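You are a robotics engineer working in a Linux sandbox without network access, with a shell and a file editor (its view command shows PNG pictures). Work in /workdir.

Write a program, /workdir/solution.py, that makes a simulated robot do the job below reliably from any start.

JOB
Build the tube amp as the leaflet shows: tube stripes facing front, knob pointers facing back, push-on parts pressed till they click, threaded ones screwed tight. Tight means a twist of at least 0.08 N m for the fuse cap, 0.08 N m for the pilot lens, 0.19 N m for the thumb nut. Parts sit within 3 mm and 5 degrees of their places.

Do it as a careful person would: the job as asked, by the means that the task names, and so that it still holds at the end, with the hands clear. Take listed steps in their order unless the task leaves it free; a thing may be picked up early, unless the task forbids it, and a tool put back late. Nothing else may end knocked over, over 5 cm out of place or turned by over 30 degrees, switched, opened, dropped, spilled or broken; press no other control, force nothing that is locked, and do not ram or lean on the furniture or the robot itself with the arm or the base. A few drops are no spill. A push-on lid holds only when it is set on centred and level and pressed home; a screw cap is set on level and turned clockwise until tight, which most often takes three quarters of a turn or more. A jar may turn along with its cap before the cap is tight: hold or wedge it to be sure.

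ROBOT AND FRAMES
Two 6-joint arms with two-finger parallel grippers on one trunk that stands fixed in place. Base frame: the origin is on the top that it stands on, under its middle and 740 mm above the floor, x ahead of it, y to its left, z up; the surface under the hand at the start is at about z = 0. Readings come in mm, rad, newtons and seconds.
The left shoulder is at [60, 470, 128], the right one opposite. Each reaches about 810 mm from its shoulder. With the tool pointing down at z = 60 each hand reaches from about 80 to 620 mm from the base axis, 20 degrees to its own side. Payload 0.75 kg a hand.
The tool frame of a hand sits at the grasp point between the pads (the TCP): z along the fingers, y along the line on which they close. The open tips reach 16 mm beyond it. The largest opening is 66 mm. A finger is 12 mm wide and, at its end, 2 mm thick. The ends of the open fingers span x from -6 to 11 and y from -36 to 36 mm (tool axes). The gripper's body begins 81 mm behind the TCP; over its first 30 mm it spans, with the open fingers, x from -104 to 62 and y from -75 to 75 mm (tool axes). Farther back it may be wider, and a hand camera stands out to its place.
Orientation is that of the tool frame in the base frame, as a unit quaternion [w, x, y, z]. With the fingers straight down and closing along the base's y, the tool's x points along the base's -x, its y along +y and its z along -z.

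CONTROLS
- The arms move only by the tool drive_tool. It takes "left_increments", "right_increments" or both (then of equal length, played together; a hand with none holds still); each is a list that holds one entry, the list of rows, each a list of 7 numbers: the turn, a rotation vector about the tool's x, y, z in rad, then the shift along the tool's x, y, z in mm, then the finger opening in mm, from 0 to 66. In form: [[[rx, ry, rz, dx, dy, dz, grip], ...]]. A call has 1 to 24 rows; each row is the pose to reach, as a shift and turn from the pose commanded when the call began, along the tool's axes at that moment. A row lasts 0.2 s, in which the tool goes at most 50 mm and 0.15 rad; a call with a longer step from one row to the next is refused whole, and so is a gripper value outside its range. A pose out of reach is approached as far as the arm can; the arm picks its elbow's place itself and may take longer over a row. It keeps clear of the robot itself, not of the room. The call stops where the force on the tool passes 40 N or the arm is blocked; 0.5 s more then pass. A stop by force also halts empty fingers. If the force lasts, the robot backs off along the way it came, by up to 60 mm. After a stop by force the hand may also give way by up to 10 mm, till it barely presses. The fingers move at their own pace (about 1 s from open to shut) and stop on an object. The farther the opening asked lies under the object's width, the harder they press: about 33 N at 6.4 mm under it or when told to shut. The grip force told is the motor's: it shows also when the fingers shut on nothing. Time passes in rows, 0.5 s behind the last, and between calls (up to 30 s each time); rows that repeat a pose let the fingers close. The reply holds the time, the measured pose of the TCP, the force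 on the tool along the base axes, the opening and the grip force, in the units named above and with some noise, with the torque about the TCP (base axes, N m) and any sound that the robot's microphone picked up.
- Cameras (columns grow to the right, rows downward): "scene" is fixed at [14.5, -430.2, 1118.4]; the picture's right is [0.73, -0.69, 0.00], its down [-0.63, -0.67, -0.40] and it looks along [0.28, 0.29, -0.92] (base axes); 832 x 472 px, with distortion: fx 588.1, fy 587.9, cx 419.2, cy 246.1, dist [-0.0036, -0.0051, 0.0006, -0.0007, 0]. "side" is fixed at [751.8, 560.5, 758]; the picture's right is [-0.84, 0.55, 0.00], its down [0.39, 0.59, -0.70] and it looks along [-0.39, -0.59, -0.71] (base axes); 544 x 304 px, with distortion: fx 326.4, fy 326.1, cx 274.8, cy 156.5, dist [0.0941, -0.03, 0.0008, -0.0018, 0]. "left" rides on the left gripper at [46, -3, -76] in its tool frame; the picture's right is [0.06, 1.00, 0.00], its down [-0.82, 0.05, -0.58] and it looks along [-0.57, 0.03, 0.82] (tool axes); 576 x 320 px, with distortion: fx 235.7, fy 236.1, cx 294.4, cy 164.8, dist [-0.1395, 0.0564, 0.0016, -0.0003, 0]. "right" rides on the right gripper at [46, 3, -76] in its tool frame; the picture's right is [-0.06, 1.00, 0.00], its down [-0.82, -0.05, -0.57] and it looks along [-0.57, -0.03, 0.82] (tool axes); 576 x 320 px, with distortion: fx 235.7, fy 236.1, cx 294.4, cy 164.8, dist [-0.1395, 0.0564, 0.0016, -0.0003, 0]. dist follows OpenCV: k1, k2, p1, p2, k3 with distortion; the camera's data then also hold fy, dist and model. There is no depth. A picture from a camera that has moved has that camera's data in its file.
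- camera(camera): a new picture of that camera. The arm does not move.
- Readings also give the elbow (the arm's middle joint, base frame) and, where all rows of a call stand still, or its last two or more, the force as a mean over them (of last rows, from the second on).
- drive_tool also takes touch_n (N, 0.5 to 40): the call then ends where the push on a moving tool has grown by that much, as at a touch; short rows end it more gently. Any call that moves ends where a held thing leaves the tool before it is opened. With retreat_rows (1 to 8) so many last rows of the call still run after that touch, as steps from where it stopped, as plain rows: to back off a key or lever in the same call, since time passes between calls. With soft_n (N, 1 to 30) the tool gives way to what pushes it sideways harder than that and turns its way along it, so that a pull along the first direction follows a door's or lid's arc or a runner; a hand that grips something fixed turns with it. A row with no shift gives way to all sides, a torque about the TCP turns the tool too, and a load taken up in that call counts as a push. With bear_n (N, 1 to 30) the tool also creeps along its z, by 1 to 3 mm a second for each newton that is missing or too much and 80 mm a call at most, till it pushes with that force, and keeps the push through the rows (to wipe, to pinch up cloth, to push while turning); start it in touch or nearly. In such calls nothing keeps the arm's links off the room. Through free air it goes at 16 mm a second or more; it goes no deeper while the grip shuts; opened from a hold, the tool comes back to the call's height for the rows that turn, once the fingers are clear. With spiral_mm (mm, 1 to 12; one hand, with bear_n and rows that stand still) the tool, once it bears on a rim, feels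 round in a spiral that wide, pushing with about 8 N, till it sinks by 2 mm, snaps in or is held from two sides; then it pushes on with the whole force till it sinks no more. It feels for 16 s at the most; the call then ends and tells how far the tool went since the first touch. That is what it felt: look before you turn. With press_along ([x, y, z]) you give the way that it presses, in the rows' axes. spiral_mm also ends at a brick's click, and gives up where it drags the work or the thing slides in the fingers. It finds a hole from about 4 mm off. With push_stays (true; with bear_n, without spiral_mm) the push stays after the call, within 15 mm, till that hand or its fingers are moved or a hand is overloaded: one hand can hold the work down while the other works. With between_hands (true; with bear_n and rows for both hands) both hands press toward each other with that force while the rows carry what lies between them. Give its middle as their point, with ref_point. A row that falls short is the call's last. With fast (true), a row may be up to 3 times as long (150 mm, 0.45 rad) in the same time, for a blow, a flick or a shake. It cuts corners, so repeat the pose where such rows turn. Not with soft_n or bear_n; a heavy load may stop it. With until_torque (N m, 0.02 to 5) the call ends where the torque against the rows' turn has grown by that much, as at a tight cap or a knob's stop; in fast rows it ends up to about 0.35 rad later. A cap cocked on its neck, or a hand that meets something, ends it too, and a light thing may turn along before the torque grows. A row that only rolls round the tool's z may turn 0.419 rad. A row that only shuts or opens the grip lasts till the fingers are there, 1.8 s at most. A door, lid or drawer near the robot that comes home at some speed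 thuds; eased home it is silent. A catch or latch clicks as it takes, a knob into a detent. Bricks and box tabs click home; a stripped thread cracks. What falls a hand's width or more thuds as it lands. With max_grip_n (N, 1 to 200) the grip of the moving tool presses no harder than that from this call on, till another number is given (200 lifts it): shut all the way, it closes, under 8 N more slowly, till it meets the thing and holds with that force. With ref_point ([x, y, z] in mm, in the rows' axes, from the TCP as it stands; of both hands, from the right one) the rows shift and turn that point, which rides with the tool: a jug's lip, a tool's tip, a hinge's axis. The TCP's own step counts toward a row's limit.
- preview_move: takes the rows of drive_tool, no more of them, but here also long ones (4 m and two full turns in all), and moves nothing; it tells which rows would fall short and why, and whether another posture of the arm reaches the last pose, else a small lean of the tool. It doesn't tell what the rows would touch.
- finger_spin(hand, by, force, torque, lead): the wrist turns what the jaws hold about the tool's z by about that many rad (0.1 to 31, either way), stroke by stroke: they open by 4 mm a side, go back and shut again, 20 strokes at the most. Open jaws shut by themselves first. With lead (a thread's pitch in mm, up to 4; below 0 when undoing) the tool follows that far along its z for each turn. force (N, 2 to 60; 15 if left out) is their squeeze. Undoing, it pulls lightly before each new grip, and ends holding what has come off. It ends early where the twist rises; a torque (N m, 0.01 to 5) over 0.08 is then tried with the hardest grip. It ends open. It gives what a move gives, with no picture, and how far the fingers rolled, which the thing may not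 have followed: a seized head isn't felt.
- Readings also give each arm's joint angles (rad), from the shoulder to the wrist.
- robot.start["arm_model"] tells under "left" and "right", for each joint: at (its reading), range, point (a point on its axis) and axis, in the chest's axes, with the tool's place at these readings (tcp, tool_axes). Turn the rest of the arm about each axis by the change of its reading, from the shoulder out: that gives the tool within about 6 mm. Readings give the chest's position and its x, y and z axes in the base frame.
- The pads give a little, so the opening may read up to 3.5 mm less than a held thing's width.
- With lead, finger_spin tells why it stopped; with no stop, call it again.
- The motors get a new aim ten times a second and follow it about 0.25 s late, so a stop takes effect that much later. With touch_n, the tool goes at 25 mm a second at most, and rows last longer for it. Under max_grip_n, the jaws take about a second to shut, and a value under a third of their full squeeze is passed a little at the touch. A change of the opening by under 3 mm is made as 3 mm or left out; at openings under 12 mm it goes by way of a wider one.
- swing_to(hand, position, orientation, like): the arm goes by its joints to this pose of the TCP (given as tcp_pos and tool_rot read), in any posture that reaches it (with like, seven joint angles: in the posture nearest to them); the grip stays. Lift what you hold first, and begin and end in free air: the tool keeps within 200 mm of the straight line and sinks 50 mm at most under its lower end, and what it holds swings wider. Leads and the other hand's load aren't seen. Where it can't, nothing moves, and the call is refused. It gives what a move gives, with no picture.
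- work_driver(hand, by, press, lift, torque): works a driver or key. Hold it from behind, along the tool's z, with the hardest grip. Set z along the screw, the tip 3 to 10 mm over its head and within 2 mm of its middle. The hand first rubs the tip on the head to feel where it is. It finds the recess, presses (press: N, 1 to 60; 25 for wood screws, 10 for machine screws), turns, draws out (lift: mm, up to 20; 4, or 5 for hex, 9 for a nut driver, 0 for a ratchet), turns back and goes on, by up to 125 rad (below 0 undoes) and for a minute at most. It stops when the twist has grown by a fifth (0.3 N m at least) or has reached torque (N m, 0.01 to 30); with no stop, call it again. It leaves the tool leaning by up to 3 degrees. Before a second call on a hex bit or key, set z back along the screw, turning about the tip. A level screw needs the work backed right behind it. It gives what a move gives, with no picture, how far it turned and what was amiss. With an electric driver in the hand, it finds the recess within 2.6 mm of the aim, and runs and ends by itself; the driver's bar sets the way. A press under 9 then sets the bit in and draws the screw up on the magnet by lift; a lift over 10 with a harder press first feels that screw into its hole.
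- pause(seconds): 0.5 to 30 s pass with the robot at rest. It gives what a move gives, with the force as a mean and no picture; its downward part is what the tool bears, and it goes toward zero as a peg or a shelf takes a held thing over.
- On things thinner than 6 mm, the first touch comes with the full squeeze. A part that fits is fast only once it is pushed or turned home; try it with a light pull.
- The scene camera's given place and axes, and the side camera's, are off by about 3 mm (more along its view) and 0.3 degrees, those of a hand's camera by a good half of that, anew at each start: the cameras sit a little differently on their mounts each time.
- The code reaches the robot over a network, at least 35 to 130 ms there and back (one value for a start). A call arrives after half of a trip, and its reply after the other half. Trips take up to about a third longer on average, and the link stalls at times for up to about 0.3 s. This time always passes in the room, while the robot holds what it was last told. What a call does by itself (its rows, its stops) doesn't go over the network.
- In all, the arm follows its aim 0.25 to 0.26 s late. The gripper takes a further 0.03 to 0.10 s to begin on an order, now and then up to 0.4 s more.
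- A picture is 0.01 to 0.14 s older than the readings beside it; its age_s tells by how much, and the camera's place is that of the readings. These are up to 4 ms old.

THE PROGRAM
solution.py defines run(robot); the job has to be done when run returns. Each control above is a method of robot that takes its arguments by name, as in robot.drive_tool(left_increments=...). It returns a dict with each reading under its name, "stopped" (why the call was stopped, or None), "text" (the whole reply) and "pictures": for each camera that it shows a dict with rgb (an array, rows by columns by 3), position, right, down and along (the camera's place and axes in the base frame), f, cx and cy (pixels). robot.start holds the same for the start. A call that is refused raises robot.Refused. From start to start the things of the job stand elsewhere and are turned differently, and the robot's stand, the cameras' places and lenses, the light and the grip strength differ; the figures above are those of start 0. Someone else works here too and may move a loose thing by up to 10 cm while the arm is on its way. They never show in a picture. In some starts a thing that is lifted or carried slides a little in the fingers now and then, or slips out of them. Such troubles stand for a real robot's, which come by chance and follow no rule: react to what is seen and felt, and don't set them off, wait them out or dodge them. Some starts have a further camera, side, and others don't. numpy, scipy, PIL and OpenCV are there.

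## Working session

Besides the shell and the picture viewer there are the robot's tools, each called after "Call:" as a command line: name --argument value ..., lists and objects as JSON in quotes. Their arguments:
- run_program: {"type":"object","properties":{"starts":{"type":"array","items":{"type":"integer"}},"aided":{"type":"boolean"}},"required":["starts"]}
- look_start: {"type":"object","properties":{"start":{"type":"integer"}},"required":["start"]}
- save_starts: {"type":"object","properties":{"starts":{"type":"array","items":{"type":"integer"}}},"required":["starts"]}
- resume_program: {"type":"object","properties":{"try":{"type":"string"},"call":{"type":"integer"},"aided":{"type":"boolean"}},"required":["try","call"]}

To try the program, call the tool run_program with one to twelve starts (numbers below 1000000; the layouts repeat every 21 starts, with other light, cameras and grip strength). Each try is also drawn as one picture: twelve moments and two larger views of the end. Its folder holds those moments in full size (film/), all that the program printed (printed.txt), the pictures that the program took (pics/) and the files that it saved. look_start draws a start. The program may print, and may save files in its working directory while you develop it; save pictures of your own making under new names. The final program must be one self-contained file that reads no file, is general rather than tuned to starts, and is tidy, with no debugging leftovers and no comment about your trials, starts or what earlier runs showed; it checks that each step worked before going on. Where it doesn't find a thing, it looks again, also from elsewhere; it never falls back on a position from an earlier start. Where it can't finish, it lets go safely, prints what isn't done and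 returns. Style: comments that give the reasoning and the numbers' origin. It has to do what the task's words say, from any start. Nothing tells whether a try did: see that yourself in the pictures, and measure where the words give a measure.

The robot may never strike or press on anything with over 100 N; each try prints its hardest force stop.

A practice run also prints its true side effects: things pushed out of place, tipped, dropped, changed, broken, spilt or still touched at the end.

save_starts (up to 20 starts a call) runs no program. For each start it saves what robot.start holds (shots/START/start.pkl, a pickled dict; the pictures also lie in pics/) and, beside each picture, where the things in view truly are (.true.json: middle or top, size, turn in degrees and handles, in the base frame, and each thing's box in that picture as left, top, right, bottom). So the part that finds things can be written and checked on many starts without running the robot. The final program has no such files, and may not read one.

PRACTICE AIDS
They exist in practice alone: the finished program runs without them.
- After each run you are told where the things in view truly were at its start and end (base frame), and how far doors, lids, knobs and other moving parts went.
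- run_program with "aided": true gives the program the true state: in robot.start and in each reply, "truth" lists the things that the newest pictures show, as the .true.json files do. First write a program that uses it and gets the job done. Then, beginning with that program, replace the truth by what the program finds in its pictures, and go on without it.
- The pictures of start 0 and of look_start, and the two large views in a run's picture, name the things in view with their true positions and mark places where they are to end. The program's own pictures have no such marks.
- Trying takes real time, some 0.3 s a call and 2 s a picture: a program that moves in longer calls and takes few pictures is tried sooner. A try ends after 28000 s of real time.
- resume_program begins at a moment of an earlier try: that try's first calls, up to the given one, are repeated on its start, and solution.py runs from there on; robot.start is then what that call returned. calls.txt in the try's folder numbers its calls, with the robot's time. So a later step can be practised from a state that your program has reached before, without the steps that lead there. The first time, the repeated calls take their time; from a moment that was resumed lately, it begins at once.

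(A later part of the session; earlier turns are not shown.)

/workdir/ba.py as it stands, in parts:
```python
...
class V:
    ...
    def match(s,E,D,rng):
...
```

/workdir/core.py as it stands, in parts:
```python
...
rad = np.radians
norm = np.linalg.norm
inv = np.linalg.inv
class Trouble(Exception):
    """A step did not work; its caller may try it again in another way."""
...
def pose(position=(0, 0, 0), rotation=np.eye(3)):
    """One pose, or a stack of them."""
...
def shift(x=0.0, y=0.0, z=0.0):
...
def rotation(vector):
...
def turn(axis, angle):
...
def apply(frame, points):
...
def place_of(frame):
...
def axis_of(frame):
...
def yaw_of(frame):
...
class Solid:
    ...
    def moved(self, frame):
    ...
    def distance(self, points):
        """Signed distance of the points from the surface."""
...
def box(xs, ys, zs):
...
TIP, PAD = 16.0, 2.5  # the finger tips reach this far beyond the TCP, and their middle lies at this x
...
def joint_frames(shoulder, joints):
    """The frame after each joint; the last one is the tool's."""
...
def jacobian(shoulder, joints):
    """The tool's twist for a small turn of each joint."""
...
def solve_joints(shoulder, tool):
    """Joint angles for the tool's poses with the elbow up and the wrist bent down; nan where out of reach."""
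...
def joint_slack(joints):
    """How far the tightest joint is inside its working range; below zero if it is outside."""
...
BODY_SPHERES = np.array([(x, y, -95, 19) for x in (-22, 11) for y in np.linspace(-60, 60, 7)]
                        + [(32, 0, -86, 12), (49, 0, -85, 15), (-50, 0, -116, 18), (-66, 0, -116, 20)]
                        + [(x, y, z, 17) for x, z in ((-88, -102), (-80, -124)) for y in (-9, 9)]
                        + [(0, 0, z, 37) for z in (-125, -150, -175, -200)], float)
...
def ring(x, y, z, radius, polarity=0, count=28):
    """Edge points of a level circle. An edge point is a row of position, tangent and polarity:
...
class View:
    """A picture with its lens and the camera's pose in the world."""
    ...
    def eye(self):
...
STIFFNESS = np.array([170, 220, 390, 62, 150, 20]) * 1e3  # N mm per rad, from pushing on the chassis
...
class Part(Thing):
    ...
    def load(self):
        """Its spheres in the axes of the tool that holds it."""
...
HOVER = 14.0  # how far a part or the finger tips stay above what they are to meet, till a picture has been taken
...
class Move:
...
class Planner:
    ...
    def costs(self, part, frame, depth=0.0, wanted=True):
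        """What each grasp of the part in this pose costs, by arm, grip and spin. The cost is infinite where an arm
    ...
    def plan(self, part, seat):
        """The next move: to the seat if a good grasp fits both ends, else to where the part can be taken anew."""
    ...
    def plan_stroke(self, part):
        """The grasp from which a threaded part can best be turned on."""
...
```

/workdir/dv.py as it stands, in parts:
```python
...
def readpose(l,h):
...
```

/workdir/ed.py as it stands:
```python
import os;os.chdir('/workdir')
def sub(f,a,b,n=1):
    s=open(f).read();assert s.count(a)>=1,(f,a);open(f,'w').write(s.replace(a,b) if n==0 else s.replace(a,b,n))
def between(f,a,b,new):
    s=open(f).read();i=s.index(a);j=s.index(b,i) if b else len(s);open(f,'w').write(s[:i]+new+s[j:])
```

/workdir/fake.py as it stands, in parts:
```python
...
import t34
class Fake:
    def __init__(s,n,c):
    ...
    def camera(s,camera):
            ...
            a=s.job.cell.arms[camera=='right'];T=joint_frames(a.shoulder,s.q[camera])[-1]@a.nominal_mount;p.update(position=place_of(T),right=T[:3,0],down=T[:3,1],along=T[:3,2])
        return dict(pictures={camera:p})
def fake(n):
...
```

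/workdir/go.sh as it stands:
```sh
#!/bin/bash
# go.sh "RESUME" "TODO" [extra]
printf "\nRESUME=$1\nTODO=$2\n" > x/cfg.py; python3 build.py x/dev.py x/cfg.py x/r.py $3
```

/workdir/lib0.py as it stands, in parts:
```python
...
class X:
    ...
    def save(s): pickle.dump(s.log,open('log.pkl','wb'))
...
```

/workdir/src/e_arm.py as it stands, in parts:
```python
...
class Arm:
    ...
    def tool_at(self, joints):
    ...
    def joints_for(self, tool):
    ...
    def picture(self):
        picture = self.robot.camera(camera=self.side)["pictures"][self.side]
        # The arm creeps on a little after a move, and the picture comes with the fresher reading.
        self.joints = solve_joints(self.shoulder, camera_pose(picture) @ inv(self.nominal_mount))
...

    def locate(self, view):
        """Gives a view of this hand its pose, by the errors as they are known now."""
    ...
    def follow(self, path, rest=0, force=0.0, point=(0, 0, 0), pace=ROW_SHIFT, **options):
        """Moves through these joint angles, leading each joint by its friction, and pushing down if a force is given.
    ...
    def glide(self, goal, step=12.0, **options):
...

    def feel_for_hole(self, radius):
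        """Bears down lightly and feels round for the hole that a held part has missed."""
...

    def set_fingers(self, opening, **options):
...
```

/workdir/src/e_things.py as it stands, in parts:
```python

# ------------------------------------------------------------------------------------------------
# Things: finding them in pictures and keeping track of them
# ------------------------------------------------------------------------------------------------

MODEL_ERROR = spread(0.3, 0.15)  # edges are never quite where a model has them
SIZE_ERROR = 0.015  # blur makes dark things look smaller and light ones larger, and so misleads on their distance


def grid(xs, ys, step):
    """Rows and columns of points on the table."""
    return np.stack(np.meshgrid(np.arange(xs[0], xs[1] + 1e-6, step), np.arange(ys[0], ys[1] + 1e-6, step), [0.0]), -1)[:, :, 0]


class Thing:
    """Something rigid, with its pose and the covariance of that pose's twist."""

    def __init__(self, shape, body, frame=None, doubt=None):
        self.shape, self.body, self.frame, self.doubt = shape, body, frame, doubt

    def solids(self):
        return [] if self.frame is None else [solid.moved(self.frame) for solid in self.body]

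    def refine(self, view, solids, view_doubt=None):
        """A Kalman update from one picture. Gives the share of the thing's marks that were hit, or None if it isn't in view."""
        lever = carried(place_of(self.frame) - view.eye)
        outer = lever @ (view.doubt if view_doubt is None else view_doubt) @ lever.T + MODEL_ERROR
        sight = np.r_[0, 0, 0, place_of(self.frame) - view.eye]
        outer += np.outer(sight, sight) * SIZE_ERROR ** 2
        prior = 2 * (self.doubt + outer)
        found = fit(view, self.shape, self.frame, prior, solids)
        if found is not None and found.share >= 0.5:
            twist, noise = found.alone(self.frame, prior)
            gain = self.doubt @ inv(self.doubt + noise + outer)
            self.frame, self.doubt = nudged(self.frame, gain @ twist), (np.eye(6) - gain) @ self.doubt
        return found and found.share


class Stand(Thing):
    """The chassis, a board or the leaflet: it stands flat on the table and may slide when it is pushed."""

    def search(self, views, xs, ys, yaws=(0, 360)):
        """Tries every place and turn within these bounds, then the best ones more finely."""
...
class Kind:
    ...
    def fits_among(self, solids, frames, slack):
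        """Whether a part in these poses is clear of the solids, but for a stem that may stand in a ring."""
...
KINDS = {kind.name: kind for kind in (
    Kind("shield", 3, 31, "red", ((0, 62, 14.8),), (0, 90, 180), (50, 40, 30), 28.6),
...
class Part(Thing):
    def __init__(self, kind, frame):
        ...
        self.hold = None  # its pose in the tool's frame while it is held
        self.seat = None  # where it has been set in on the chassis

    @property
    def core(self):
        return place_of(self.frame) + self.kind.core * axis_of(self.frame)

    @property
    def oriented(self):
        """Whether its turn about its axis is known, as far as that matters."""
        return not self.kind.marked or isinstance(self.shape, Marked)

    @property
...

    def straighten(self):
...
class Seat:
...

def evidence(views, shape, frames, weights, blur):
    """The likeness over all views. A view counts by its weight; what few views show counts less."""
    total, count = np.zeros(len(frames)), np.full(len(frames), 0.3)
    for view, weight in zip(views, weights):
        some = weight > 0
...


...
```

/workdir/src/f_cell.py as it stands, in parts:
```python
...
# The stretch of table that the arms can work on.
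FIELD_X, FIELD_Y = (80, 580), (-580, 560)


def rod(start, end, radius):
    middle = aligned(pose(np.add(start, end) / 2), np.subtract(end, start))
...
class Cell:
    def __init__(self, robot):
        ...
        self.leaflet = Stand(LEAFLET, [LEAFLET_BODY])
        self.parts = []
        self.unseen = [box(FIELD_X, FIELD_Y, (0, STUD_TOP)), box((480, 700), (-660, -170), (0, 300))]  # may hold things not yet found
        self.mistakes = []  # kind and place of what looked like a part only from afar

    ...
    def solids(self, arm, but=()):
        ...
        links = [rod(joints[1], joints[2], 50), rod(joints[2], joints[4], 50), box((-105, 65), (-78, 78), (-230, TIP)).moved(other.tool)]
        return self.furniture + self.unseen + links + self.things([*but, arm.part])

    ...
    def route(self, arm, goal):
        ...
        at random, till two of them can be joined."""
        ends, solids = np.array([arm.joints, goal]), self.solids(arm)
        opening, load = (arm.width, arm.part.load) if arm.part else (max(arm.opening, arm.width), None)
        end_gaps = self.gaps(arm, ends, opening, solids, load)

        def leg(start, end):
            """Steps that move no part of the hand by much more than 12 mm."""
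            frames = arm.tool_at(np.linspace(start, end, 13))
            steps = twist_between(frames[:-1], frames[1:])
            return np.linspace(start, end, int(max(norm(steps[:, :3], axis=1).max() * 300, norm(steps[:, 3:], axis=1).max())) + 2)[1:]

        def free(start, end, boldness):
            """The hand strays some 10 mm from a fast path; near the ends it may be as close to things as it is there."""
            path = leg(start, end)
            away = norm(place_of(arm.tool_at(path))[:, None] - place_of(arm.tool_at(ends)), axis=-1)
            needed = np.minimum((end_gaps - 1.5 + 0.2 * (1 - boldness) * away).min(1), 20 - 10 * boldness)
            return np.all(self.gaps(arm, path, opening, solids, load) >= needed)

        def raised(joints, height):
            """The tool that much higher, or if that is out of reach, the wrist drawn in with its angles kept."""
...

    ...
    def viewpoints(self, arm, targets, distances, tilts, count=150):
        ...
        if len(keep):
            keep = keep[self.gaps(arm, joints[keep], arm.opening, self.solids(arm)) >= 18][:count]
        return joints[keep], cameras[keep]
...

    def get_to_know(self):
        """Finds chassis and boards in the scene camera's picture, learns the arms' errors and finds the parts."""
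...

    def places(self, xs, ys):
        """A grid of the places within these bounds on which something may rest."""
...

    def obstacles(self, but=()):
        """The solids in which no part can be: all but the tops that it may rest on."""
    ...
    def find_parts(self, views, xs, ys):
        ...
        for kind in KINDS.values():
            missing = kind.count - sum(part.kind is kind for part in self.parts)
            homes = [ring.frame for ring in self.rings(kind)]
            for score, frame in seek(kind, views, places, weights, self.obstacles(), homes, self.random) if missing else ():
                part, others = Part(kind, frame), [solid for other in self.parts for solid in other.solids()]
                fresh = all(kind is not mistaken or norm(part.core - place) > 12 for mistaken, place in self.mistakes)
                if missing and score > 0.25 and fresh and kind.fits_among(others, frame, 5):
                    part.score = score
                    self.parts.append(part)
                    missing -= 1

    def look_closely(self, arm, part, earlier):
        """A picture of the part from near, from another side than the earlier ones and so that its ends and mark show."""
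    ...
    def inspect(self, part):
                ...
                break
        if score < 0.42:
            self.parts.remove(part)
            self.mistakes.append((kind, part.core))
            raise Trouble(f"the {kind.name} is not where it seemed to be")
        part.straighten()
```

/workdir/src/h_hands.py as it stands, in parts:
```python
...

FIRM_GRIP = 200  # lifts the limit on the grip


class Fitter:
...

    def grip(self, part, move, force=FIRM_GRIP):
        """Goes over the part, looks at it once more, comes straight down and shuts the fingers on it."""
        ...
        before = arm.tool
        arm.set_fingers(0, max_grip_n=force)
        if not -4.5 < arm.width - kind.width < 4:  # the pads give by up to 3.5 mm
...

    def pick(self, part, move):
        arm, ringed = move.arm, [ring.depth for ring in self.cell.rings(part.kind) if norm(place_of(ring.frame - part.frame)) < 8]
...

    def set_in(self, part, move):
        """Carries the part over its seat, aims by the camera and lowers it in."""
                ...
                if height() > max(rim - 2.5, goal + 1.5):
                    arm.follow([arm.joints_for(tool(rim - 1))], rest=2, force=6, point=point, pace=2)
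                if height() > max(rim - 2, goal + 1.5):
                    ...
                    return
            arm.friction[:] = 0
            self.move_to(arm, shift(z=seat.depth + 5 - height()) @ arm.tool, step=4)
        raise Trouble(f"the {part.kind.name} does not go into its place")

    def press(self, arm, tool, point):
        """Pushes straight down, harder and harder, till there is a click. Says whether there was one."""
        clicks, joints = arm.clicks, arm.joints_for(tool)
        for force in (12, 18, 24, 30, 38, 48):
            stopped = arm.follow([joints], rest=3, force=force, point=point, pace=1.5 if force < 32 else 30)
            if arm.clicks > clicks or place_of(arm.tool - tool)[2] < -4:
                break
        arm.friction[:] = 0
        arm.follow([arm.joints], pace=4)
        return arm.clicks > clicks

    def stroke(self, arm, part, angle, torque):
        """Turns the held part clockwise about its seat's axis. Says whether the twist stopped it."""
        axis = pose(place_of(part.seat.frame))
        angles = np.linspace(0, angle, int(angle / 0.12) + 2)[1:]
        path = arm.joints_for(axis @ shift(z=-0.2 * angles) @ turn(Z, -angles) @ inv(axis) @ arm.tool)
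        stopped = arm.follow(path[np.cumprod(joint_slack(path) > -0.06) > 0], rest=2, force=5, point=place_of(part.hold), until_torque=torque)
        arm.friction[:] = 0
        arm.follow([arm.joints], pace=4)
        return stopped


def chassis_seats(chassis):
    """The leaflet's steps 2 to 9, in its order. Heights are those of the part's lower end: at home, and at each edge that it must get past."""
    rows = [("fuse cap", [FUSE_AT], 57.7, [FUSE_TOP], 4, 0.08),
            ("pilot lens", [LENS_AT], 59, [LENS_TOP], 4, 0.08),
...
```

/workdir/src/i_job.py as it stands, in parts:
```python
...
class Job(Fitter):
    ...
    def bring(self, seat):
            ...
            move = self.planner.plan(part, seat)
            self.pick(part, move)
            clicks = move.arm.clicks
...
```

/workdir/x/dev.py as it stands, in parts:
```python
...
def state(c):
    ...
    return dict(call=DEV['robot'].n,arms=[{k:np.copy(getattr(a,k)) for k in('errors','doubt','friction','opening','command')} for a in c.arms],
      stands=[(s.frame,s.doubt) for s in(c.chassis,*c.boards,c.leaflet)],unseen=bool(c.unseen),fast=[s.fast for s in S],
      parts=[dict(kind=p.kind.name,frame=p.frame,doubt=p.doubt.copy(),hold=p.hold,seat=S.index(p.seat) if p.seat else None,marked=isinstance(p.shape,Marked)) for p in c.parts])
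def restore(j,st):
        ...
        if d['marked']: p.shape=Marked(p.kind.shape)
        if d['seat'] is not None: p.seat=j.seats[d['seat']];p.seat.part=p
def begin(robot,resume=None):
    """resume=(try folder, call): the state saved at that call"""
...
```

```bash
cd /workdir
cat > tb.py <<'E'
import sys,re,collections
T=collections.Counter();N=collections.Counter();R=collections.Counter()
for run in sys.argv[1:]:
    t0=None
    for l in open(f'runs/{run}/trace.txt'):
        m=re.match(r'\[\d+\]\s+[lr] (\S+) (\d+) .*? ?t(\d+) p',l)
        if m:
            t=int(m[3])
            if t0 is not None: T[m[1]]+=t-t0;N[m[1]]+=1;R[m[1]]+=int(m[2])
            t0=t
        elif ' look ' in l: N['look']+=1
for k,v in T.most_common(14): print(k,v,'s',N[k],'calls',R[k],'rows')
print(sum(T.values()),N['look'],'looks')
E
python3 tb.py 028_start0; echo; python3 tb.py 029_start0; echo; python3 tb.py 024_start0
```

```text
look_from_best>travel 117 s 31 calls 422 rows
bring>press 101 s 31 calls 416 rows
set_in>travel 66 s 18 calls 275 rows
grip>travel 46 s 10 calls 137 rows
bring>set_in 31 s 11 calls 130 rows
set_in>move_to 30 s 16 calls 97 rows
set_in>settle 29 s 25 calls 53 rows
grip>move_to 20 s 14 calls 53 rows
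open_and_rise>move_to 14 s 7 calls 48 rows
pick>move_to 9 s 7 calls 30 rows
grip>set_fingers 7 s 7 calls 7 rows
open_and_rise>set_fingers 7 s 7 calls 7 rows
set_in>feel_for_hole 7 s 2 calls 4 rows
grip>settle 2 s 2 calls 4 rows
486 48 looks

grip>travel 520 s 134 calls 2146 rows
screw>stroke 277 s 95 calls 1107 rows
grip>move_to 93 s 80 calls 184 rows
open_and_rise>move_to 54 s 40 calls 165 rows
grip>set_fingers 49 s 40 calls 40 rows
look_from_best>travel 47 s 14 calls 173 rows
open_and_rise>set_fingers 37 s 40 calls 40 rows
bring>stroke 32 s 11 calls 125 rows
set_in>travel 24 s 7 calls 102 rows
bring>set_in 23 s 8 calls 92 rows
grip>settle 16 s 18 calls 36 rows
set_in>move_to 15 s 8 calls 44 rows
set_in>settle 13 s 12 calls 25 rows
set_in>feel_for_hole 10 s 1 calls 2 rows
1227 65 looks

look_from_best>travel 248 s 71 calls 969 rows
travel 146 s 7 calls 101 rows
park>travel 18 s 6 calls 75 rows
settle 13 s 9 calls 18 rows
425 43 looks
```

```bash
cd /workdir && cat > t38.py <<'E'
from dv import *
d=pickle.load(open('runs/029_start0/log.pkl','rb'));M=[m for m in d['mot'] if m['h']=='right' and m['name']=='drive_tool']
sh=np.array([60,-470,128.]);cmd=None;out=[];qprev=None
for m in M:
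    r=m['r'];T=readpose(r,'right');q=solve_joints(sh,T);R=np.array(m['rows'])
    if cmd is not None:
        P=cmd@pose(R[:,3:6],rotation(R[:,:3]));qs=solve_joints(sh,np.concatenate([[cmd],P]));cmd=P[-1]
    if r['stopped'] or 'bear_n' in m['o']: cmd=T;qprev=q;continue
    if cmd is None: continue
    J=jacobian(sh,q);tau=J.T@np.r_[np.array(r['right_wrist_torque'])*1e3,r['right_ft_force']]
    if not any(k in m['tag'] for k in('stroke','press')) and not m['tag'].endswith('set_in') and 'fingers' not in m['tag']:
        fr=joint_frames(sh,q);reach=norm((place_of(T)-sh)[:2]);wr=norm((place_of(fr[4])-sh)[:2])
        out.append(np.r_[(qs[-1]-q)*1e3,tau/STIFFNESS*1e3,(q-qprev)*1e3,reach,wr,m['n'],(qs[-1]-qs[max(len(qs)-4,0)])*1e3])
    qprev=q
O=np.array(out);print(len(O));np.save('/tmp/O.npy',O)
for j in range(6):
    A=np.c_[O[:,6+j],np.ones(len(O)),(O[:,19]-450)/100];k=np.linalg.lstsq(A,O[:,j],rcond=None)[0]
    print(j,'lead = ',k,'res',np.std(O[:,j]-A@k).round(2),' pct of tau/K',np.percentile(O[:,6+j],[2,15,50,85,98]))
for lo,hi in((200,350),(350,450),(450,520),(520,650)):
    s=(O[:,19]>lo)&(O[:,19]<hi)
    for j in(0,1,2):
        up=s&(O[:,21+j]>3)&(O[:,12+j]>2);dn=s&(O[:,21+j]<-3)&(O[:,12+j]<-2)
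        if up.sum()>1 and dn.sum()>1: print(lo,j,f"up {O[up,j].mean():.1f}+-{O[up,j].std():.1f} ({up.sum()}) dn {O[dn,j].mean():.1f}+-{O[dn,j].std():.1f} ({dn.sum()})")
E
python3 t38.py
```

```text
276
0 lead =  [-0.5  -2.16 -1.05] res 5.21  pct of tau/K [-9.68 -4.55 -0.41  1.82  5.58]
1 lead =  [0.73 2.09 3.12] res 22.65  pct of tau/K [-9.53 -7.1  -0.66  8.24 12.35]
2 lead =  [ -1.03 -13.45 -12.35] res 18.86  pct of tau/K [-12.19  -9.77  -2.09   7.24  11.44]
3 lead =  [ 0.22  0.76 -3.  ] res 9.59  pct of tau/K [-5.17 -1.94  0.74  3.34  7.18]
4 lead =  [ 0.27  8.38 11.42] res 12.27  pct of tau/K [-28.02 -22.31  -0.66  14.84  25.8 ]
5 lead =  [-0.6   4.53 -3.11] res 8.51  pct of tau/K [-1.91 -0.73  0.52  1.88  3.1 ]
200 0 up 1.4+-6.5 (4) dn -1.9+-6.5 (14)
200 1 up 20.6+-12.3 (14) dn -7.1+-12.3 (14)
200 2 up -2.5+-13.2 (24) dn -9.9+-12.7 (4)
350 0 up -1.6+-3.5 (9) dn -7.3+-4.4 (9)
350 1 up 9.2+-15.5 (17) dn -20.2+-16.1 (10)
350 2 up 9.5+-11.4 (29) dn -9.4+-14.4 (19)
450 0 up 2.0+-2.0 (6) dn -2.2+-1.8 (17)
450 1 up 30.5+-10.4 (9) dn -25.2+-11.3 (13)
450 2 up -7.9+-22.4 (25) dn -29.0+-23.7 (11)
520 0 up 2.2+-1.7 (16) dn -2.9+-1.3 (30)
520 1 up 34.3+-10.2 (25) dn -12.0+-5.7 (26)
520 2 up -29.3+-10.6 (47) dn -53.4+-15.8 (19)
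```

```bash
cd /workdir && cat >> t38.py <<'E'
print()
for j in range(6):
    rows=[]
    for a,b in zip(O,O[1:]):
        if b[20]-a[20]<=2 and np.abs(b[12:17]).max()<150 and abs(a[12+j])>2.5 and abs(b[12+j])>2.5 and a[21+j]*a[12+j]>0 and b[21+j]*b[12+j]>0:
            rows.append((b[19],(b[j]-a[j])*np.sign(b[12+j])/2,a[12+j]*b[12+j]<0))
    rows=np.array(rows)
    for lo,hi in((150,350),(350,450),(450,520),(520,650)):
        s=(rows[:,0]>lo)&(rows[:,0]<hi);rv=s&(rows[:,2]>0);sm=s&(rows[:,2]==0)
        if rv.sum(): print(j,lo,f"rev {np.median(rows[rv,1]):.1f}+-{rows[rv,1].std():.1f} ({rv.sum()})",f"same {rows[sm,1].mean():.1f}+-{rows[sm,1].std():.1f} ({sm.sum()})" if sm.sum() else '')
E
python3 t38.py | tail -24
```

```text
0 150 rev 0.5+-0.8 (5) same -0.2+-1.2 (5)
0 350 rev 1.6+-0.9 (5) same -0.5+-0.8 (5)
0 450 rev 2.5+-0.5 (4) same -0.2+-1.0 (7)
0 520 rev 1.8+-0.8 (20) same -0.7+-0.8 (17)
1 150 rev 14.0+-3.5 (7) same -0.1+-1.6 (11)
1 350 rev 16.3+-1.5 (2) same -0.6+-1.3 (9)
1 450 rev 17.3+-2.5 (2) same 1.0+-2.1 (5)
1 520 rev 18.5+-2.5 (8) same 1.5+-3.5 (13)
2 150 rev 8.4+-1.9 (2) same -0.1+-1.9 (17)
2 350 rev 6.1+-2.2 (6) same -0.8+-2.6 (29)
2 450 rev 8.2+-4.7 (3) same 2.2+-4.1 (16)
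2 520 rev 2.6+-2.6 (5) same 2.5+-5.8 (35)
3 150 rev 2.5+-1.6 (2) same -0.1+-1.5 (13)
3 350 rev 0.2+-0.9 (7) same -0.5+-1.5 (14)
3 450 rev 1.8+-1.8 (3) same -0.2+-1.3 (8)
3 520 rev -0.2+-1.3 (9) same -1.6+-1.3 (21)
4 150 rev 4.8+-0.2 (2) same -0.1+-2.1 (15)
4 350 rev 5.0+-2.6 (7) same -0.4+-2.8 (25)
4 450 rev 3.8+-4.1 (3) same 1.3+-3.0 (16)
4 520 rev 2.2+-3.0 (4) same 1.3+-4.1 (37)
5 150 rev 1.4+-1.6 (5) same -0.1+-3.0 (11)
5 350 rev 0.9+-1.6 (7) same -0.2+-1.4 (53)
5 450 rev 2.0+-0.8 (4) same -0.3+-2.1 (14)
5 520 rev 2.0+-1.1 (7) same -1.3+-1.8 (31)
```

```bash
cd /workdir && cat > /tmp/e.py <<'E'
from ed import *
f='src/f_cell.py'
sub(f,"return self.furniture + self.unseen + links + self.things([*but, arm.part])","return self.furniture + links + self.things([*but, arm.part])")
between(f,"        ends, solids = np.array([arm.joints, goal])","        def raised(",'''        ends, solids = np.array([arm.joints, goal]), self.solids(arm)
        opening, load = (arm.width, arm.part.load) if arm.part else (max(arm.opening, arm.width), None)
        outline = BODY_SPHERES[:, :3] if load is None else np.vstack([BODY_SPHERES, load])[:, :3]
        end_gaps = [(group, self.gaps(arm, ends, opening, group, load)) for group in (solids, self.unseen)]

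        def leg(start, end):
            """Steps that move no part of the hand by much more than 12 mm."""
            points = apply(arm.tool_at(np.linspace(start, end, 13)), np.vstack([outline, TIP * Z]))
            return np.linspace(start, end, int(norm(np.diff(points, axis=0), axis=-1).max()) + 2)[1:]

        def free(start, end, boldness):
            """The hand strays some 10 mm from a fast path; near the ends it may be as close to things as it is there."""
            path = leg(start, end)
            allowance = 0.2 * (1 - boldness) * norm(place_of(arm.tool_at(path))[:, None] - place_of(arm.tool_at(ends)), axis=-1) - 1.5
            return all(np.all(self.gaps(arm, path, opening, group, load) >= np.minimum((gaps + allowance).min(1), 20 - 10 * boldness))
                       for group, gaps in end_gaps)

''')
sub(f,"arm.opening, self.solids(arm)) >= 18]","arm.opening, self.solids(arm) + self.unseen) >= 18]")
sub('src/e_arm.py',"""        picture = self.robot.camera(camera=self.side)["pictures"][self.side]
""","""        reply = self.robot.camera(camera=self.side)
        picture = reply["pictures"][self.side]
        self.clicks += "snap" in reply["text"]
""")
between(f,"    def get_to_know(","    def places(",'''    def scene_views(self):
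        for arm in self.arms:
            self.park(arm)
        return [View(self.robot.camera(camera="scene")["pictures"]["scene"], "scene")]

    def get_to_know(self):
        """Finds chassis and boards in the scene camera's picture, learns the arms' errors and finds the parts."""
        scene = self.scene_views()
        self.chassis.search(scene, (180, 480), (-200, 120))
        self.chassis.doubt = np.zeros((6, 6))  # it defines the world till it is touched
        self.boards[0].search(scene, (240, 440), (140, 360))
        self.boards[1].search(scene, (240, 440), (-480, -280))
        self.unseen[0] = box(FIELD_X, FIELD_Y, (0, TALLEST))
        views = []
        for arm, ys in zip(self.arms, HALVES):
            fresh = self.calibrate(arm) + self.survey(arm, FIELD_X, ys)
            self.park(arm)
            for view in fresh:
                arm.locate(view)
            views += fresh
        self.leaflet.search([view for view in views if view.eye[1] < -150], (460, 580), (-480, -340), (-16, 17))
        self.find_parts(views, FIELD_X, FIELD_Y)
        self.unseen = []

    def follow_stands(self):
        """Finds out by the scene camera whether someone has moved the chassis or a board, with all that is on it."""
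        scene = self.scene_views()
        for stand in (self.chassis, *self.boards):
            (x, y, _), yaw, moved = place_of(stand.frame), np.degrees(yaw_of(stand.frame)), Stand(stand.shape, stand.body)
            stayed = moved.search(scene, (x - 4, x + 4), (y - 4, y + 4), (yaw, yaw + 1))
            if moved.search(scene, (x - 112, x + 112), (y - 112, y + 112), (yaw - 40, yaw + 41)) > 1.3 * stayed:
                for part in self.parts:
                    if stand.solids()[0].distance(part.core * [1, 1, 0] + Z) < 0:
                        part.move(moved.frame @ inv(stand.frame) @ part.frame)
                stand.frame, stand.doubt = moved.frame, moved.doubt

    def missing(self, kind):
        return kind.count - sum(part.kind is kind for part in self.parts)

    def look_for(self, kind, place=None):
        """Surveys the table till no part of this kind is missing: first round the place where one was last seen."""
        areas = [(FIELD_X, FIELD_Y)]
        if place is not None:  # it may have been moved by 100 mm, or have rolled
            areas.insert(0, (np.clip(place[0] + [-130, 130], *FIELD_X), np.clip(place[1] + [-130, 130], *FIELD_Y)))
        for xs, ys in areas:
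            views, known = [], self.unseen
            self.unseen = known + [box(xs, ys, (0, TALLEST))]
            try:
                for arm, half in zip(self.arms, HALVES):
                    if np.ptp(np.clip(ys, *half)) > 10:
                        self.park(self.other(arm))
                        views += self.survey(arm, xs, np.clip(ys, *half))
            finally:
                self.unseen = known
            self.find_parts(views, xs, ys)
            if not self.missing(kind):
                return

''')
sub(f,"FIELD_X, FIELD_Y = (80, 580), (-580, 560)\n","FIELD_X, FIELD_Y = (80, 580), (-580, 560)\nHALVES = ((10, FIELD_Y[1]), (FIELD_Y[0], -10))  # the left arm's share of it and the right arm's\nTALLEST = 110  # no loose part is higher: a tube in its ring reaches 103\n")
between(f,"            missing = kind.count - sum(","    def look_closely(",'''            homes = [ring.frame for ring in self.rings(kind)]
            found = seek(kind, views, places, weights, self.obstacles(), homes, self.random) if self.missing(kind) else []
            # What has proved a mistake before is tried again only for want of anything better.
            found = [(score * 0.6 ** sum(kind is mistaken and norm(place - apply(frame, [kind.core * Z])) < 12 for mistaken, place in self.mistakes), frame)
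                     for score, frame in found]
            for score, frame in sorted(found, key=lambda find: -find[0]):
                if self.missing(kind) and score > 0.2 and kind.fits_among([solid for part in self.parts for solid in part.solids()], frame, 5):
                    self.parts.append(Part(kind, frame))

''')
between(f,"        if score < 0.42:","\n\n\n#" if False else None,'''        if score < 0.42:
            self.mistakes.append((kind, part.core))
            self.unseen += part.solids() * (score > 0.25)  # something may be there all the same
            self.lose(part)
            raise Trouble(f"the {kind.name} is not where it seemed to be")
        part.straighten()

    def lose(self, part):
        self.parts.remove(part)
        self.lost.append((part.kind, part.core))
''')
sub(f,"        self.mistakes = []","        self.lost = []  # kind and last place of parts that are yet to be looked for\n        self.mistakes = []")

f='src/h_hands.py'
sub(f,"""FIRM_GRIP = 200  # lifts the limit on the grip
""","""# Twists in N m. A running thread takes under 0.05. Once the part meets its seat the twist grows by 0.8 a radian,
# and the fingers slip from about 0.3 on, which makes the hand wander and shove the chassis.
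SEATED_TWIST, TIGHT_TWIST = 0.11, 0.21
LEAD = 0.17  # mm that a thread advances per radian
""")
sub(f,"def grip(self, part, move, force=FIRM_GRIP):","def grip(self, part, move):")
sub(f,"arm.set_fingers(0, max_grip_n=force)","arm.set_fingers(0)")
between(f,"    def pick(","    def set_in(",'''    def pick(self, part, move, sockets):
        """Takes the part and lifts it out of what it stands in. Gives the move that would put it back."""
        self.grip(part, move)
        stood_in = [seat for seat in self.cell.rings(part.kind) + sockets if seat.holds(part)]
        origin = stood_in[0] if stood_in else Seat(part.kind, None, part.frame)
        part.seat, part.way_back = None, Move(0, move.arm, move.grasp, origin, turn(Z, yaw_of(inv(origin.frame) @ part.frame)))
        self.move_to(move.arm, shift(z=max(origin.depth, 6) + HOVER) @ move.arm.tool, step=6)

''')
sub(f," Gives the move that would put it back.","")
between(f,"    def press(","def chassis_seats",'''    def press(self, arm, tool, point):
        """Pushes straight down, harder and harder, till there is a click. Says whether there was one."""
        clicks, joints = arm.clicks, arm.joints_for(tool)
        for force in (16, 23, 30, 38, 48):
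            arm.follow([joints], rest=3, force=force, point=point, pace=5 if force < 32 else 40)
            if arm.clicks > clicks or place_of(arm.tool - tool)[2] < -5:
                break
        arm.relax()
        return arm.clicks > clicks

    def stroke(self, arm, part, angle, twist, step=0.12):
        """Turns the held part clockwise about its seat's axis, as far as the arm can. Says whether the twist stopped it."""
        axis = pose(place_of(part.seat.frame))
        angles = np.linspace(0, angle, int(abs(angle) / step) + 2)[1:]
        path = arm.joints_for(axis @ shift(z=-LEAD * angles) @ turn(Z, -angles) @ inv(axis) @ arm.tool)
        path = path[np.cumprod(joint_slack(path) > -0.06) > 0]
        stopped = len(path) and arm.follow(path, rest=2, force=4, point=place_of(part.hold), until_torque=twist)
        if stopped and "torque" not in stopped:
            raise Trouble(f"the {arm.side} arm was stopped: {stopped}")
        if not stopped:
            arm.relax()
        return bool(stopped)


''')
sub(f,"""            arm.friction[:] = 0
            self.move_to(arm, shift(z=seat.depth + 5""","""            arm.relax()
            self.move_to(arm, shift(z=seat.depth + 5""")
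sub(f,"point=point, pace=2)","point=point, pace=5)",0)
sub('src/e_arm.py',"    def feel_for_hole(",'''    def relax(self):
        """Takes the push off, and stays where it is."""
        self.friction = np.zeros(6)
        self.follow([self.joints], pace=15)

    def feel_for_hole(''')
sub('src/e_things.py',"""        self.seat = None  # where it has been set in on the chassis
""","""        self.seat = None  # where it has been set in on the chassis
        self.way_back = None  # the move that puts it where it was taken from
""")
sub('src/e_things.py',"""    @property
    def frame(self):
        return self.spot if self.stand is None else self.stand.frame @ self.spot
""","""    @property
    def frame(self):
        return self.spot if self.stand is None else self.stand.frame @ self.spot

    def holds(self, part):
        \"\"\"Whether the part stands in it, if only loosely.\"\"\"
        x, y, z = place_of(inv(self.frame) @ part.frame)
        return np.hypot(x, y) < 6 and z < self.depth + 4 and axis_of(part.frame)[2] > 0.85
""")
open('src/i_job.py','w').write('''

# ------------------------------------------------------------------------------------------------
# The job
# ------------------------------------------------------------------------------------------------

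TRIES = 7  # for each step


class Job(Fitter):
    def __init__(self, robot):
        super().__init__(robot)
        self.seats = chassis_seats(self.cell.chassis)

    def loose_part(self, seat):
        """The part that stands loose in the seat, or else the one of its kind that is easiest to take."""
        cell, kind = self.cell, seat.kind
        taken = [other.part for other in self.seats if other.fast]
        if not any(part.kind is kind and part not in taken for part in cell.parts):
            cell.look_for(kind)
        loose = [part for part in cell.parts if part.kind is kind and part not in taken]
        if not loose:
            raise Trouble(f"no {kind.name} is to be seen")
        return min(loose, key=lambda part: (not seat.holds(part), self.planner.costs(part, part.frame).min()))

    def bring(self, seat):
        """Brings a part to the seat, by way of other places if need be, and holds it there. Gives the last move."""
        part = self.loose_part(seat)
        for _ in range(4):
            self.cell.inspect(part)
            move = self.planner.plan(part, seat)
            self.pick(part, move, [seat])
            move.arm.clicks = 0
            self.set_in(part, move)
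            if move.seat is seat:
                seat.part, part.seat = part, seat
                return move
            self.open_and_rise(move.arm, part)
            part.loosen(4, 3)
        raise Trouble(f"the {part.kind.name} does not come to its place")

    def check_seated(self, seat, arm):
        """Looks at the part that the hand has just let go of. Gives how high it is above home, or None if it doesn't show."""
        part = seat.part
        self.cell.slid()
        view, offset = self.cell.look(arm), inv(seat.frame) @ part.frame
        part.frame = seat.frame @ shift(z=np.clip(offset[2, 3], 0, seat.play)) @ turn(Z, yaw_of(offset))
        part.doubt = np.zeros((6, 6))
        if not self.sight(part, view, (0.5, 0.5, 3), (0.4, 0.4, 1.5), part.frame):
            return None
        return place_of(part.frame - seat.frame)[2]

    def push_on(self, seat):
        move = self.bring(seat)
        arm, part = move.arm, seat.part
        # The guard only lies on its posts; all else clicks, some parts already while they are set in.
        clicked = arm.clicks or seat.play and self.press(arm, seat.frame @ move.spin @ inv(part.hold), place_of(part.hold))
        self.open_and_rise(arm, part)
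        height = self.check_seated(seat, arm)
        if not clicked and (seat.play or height is None or height > 2.5):
            raise Trouble(f"the {part.kind.name} has not gone home")
        if part.kind.marked and abs(yaw_of(inv(seat.frame) @ part.frame)) > rad(4.5):
            raise Trouble(f"the {part.kind.name} faces the wrong way")

    def screw_in(self, seat):
        if not (seat.part and seat.part.seat):
            move = self.bring(seat)
            self.stroke(move.arm, seat.part, move.stroke, TIGHT_TWIST)  # till the thread has caught, the part would lean when let go
            self.open_and_rise(move.arm, seat.part)
        part, slips = seat.part, 0
        for _ in range(45):  # a nut takes 38 rad, and far from the arm a stroke is short
            offset = inv(seat.frame) @ part.frame
            part.frame = seat.frame @ shift(z=np.clip(offset[2, 3], 0, seat.play)) @ turn(Z, yaw_of(offset))
            move = self.planner.plan_stroke(part)
            self.grip(part, move)
            seated = self.stroke(move.arm, part, move.stroke, SEATED_TWIST)
            # A stop takes the load off, so that a second, slow twist starts from nothing and proves the tightness.
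            tight = seated and self.stroke(move.arm, part, 0.6, TIGHT_TWIST, 0.04)
            self.open_and_rise(move.arm, part)
            self.cell.slid()
            if tight:
                height = self.check_seated(seat, move.arm)
                if height is None or height < 2.5:
                    return
                # Tight while still high: the thread is crossed.
                self.grip(part, move)
                self.stroke(move.arm, part, -1.5, 1)
                self.open_and_rise(move.arm, part)
        raise Trouble(f"the {part.kind.name} does not get tight")

    def fill(self, seat):
        (self.screw_in if seat.torque else self.push_on)(seat)
        seat.part.frame, seat.fast = seat.frame, True

    def empty_hands(self):
        """Puts back what a hand holds, unless it stands in its seat or is gone."""
        for arm in self.cell.arms:
            part = arm.part
            if part:
                arm.relax()
                part.move(arm.tool @ part.hold)
            if part and arm.width < part.kind.width - 8:
                arm.part = part.hold = part.seat = None
                self.cell.lose(part)
            elif part:
                if not part.seat:
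                    self.move_to(arm, shift(z=HOVER) @ arm.tool, step=6)
                    self.set_in(part, part.way_back)
                self.open_and_rise(arm, part)

    def recover(self, seat):
        """After a trouble: frees the hands and makes sure of where things are."""
        cell = self.cell
        self.empty_hands()
        cell.follow_stands()
        while cell.lost:
            cell.look_for(*cell.lost.pop())
        part = seat.part
        if part in cell.parts and part.seat:
            part.seat = None
            cell.inspect(part)
            if seat.torque and seat.holds(part) and axis_of(part.frame)[2] > np.cos(rad(8)):
                part.seat = seat

    def persist(self, step, remedy):
        for attempt in range(TRIES):
            try:
                if attempt:
                    remedy()
                return step()
            except (Trouble, self.cell.robot.Refused) as trouble:
                print(f"Trouble: {trouble}.")
        raise Trouble("the tries are used up")

    def build(self):
        self.persist(self.cell.get_to_know, self.empty_hands)
        for seat in self.seats:
            self.persist(lambda: self.fill(seat), lambda: self.recover(seat))

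    def withdraw(self):
        """Lets go and takes the arms away, as far as that can be done."""
        try:
            self.empty_hands()
        except (Trouble, self.cell.robot.Refused):
            for arm in self.cell.arms:
                if arm.part:
                    arm.glide(shift(z=-60) @ arm.tool, step=4, touch_n=8)
                    self.open_and_rise(arm, arm.part)
        for arm in self.cell.arms:
            self.cell.park(arm)


def run(robot):
    job = Job(robot)
    for stage in (job.build, job.withdraw):
        try:
            stage()
        except (Trouble, robot.Refused) as trouble:
            print(f"Stopped: {trouble}.")
    left = [seat.kind.name for seat in job.seats if not seat.fast]
    print("Not done: " + ", ".join(left) if left else "The amp is built.")
''')
sub('x/dev.py',"unseen=bool(c.unseen),","unseen=bool(c.unseen),mistakes=[(k.name,p) for k,p in c.mistakes],")
sub('x/dev.py',"p.seat=j.seats[d['seat']];p.seat.part=p","p.seat=j.seats[d['seat']];p.seat.part=p\n    c.mistakes=[(KINDS[k],p) for k,p in st.get('mistakes',[])]")
E
python3 /tmp/e.py; cat > x/r.py <<'E'
_fill=Job.fill
def _f(j,s):
    i=j.seats.index(s);trace('SEAT',i,s.kind.name)
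    try: _fill(j,s)
    except Trouble as e: trace('FILL TROUBLE',e);raise
    DONE.append(f"{i}@{DEV['robot'].n}");snap(j)
Job.fill=_f;DONE=[]
_print=print
def print(*a,**k):
    if k: return _print(*a,**k)
    _print(f"[{DEV['robot'].n}]",*[str(x)[:150] for x in a]);trace('PRINT',*a)
wrap_method(Job,'check_seated',lambda j,r,s,a:f"{r and round(r,1)} {where(s.part,s)} {truth_of(s.part)}")
wrap_method(Cell,'find_parts',lambda c,r,*a:'missing '+str([k.name for k in KINDS.values() if c.missing(k)]))
def run(robot):
    j=begin(robot,RESUME);c=j.cell;t0=time.process_time();w0=time.time()
    try:
        if not RESUME: j.persist(c.get_to_know,j.empty_hands);snap(j);DONE.append(f"known@{DEV['robot'].n}")
        for i in TODO or range(19):
            s=j.seats[i]
            if not s.fast: j.persist(lambda:j.fill(s),lambda:j.recover(s))
    except Trouble as e: print('GAVE UP',e)
    except Exception as e: _print('CRASH',repr(e),[(f.name,f.lineno) for f in traceback.extract_tb(e.__traceback__)][-4:])
    try: j.withdraw()
    except Exception as e: _print('withdraw',repr(e))
    dump();_print(DONE[-1:],len(DONE),f'cpu {time.process_time()-t0:.0f} wall {time.time()-w0:.0f}');trace('DONE',*DONE)
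E
python3 build.py; sed -i 's/class Fake:/class Fake:\n    class Refused(Exception): pass/; s/return dict(pictures={camera:p})/return dict(pictures={camera:p},text="")/; s/if s.strokes%3==0: s.r\[.stopped.\]=.torque.;/if s.strokes>4: s.r["stopped"]="torque";/' fake.py; time python3 fake.py 0 5
```

```text
1976 lines
0
   36s calls 492 rows 3806 pics 130
5
   45s calls 480 rows 3677 pics 131
real	1m21.424s
user	1m19.207s
sys	0m2.177s
```

```bash
cd /workdir && cat > /tmp/e.py <<'E'
from ed import *
s=open('src/h_hands.py').read();i=s.index('\n\ndef chassis_seats');body=s[i:];open('src/h_hands.py','w').write(s[:i].rstrip()+'\n')
sub('src/e_things.py',"\n\ndef evidence(",body.rstrip()+"\n\n\ndef evidence(")
f='src/f_cell.py'
sub(f,"        self.parts = []\n","        self.seats, self.parts = chassis_seats(self.chassis), []\n")
sub(f,"    def obstacles(",'''    def sockets(self, kind):
        """All seats in which a loose part of this kind may stand."""
        return self.rings(kind) + [seat for seat in self.seats if seat.kind is kind and not seat.fast]

    def obstacles(''')
sub(f,"homes = [ring.frame for ring in self.rings(kind)]","homes = [seat.frame for seat in self.sockets(kind) if seat.part or seat not in self.seats]")
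sub('src/h_hands.py',"def pick(self, part, move, sockets):","def pick(self, part, move):")
sub('src/h_hands.py',"self.cell.rings(part.kind) + sockets if","self.cell.sockets(part.kind) if")
sub('src/i_job.py',"self.pick(part, move, [seat])","self.pick(part, move)")
sub('src/i_job.py',"self.seats = chassis_seats(self.cell.chassis)","self.seats = self.cell.seats")
E
python3 /tmp/e.py; ./go.sh None None; (for i in $(seq 1 200); do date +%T; ps -eo pcpu,rss,args --sort=-pcpu | head -5 | cut -c1-100; free -m | sed -n 2p; sleep 30; done > /tmp/mon.txt 2>&1 &)
```

```text
2120 lines
```

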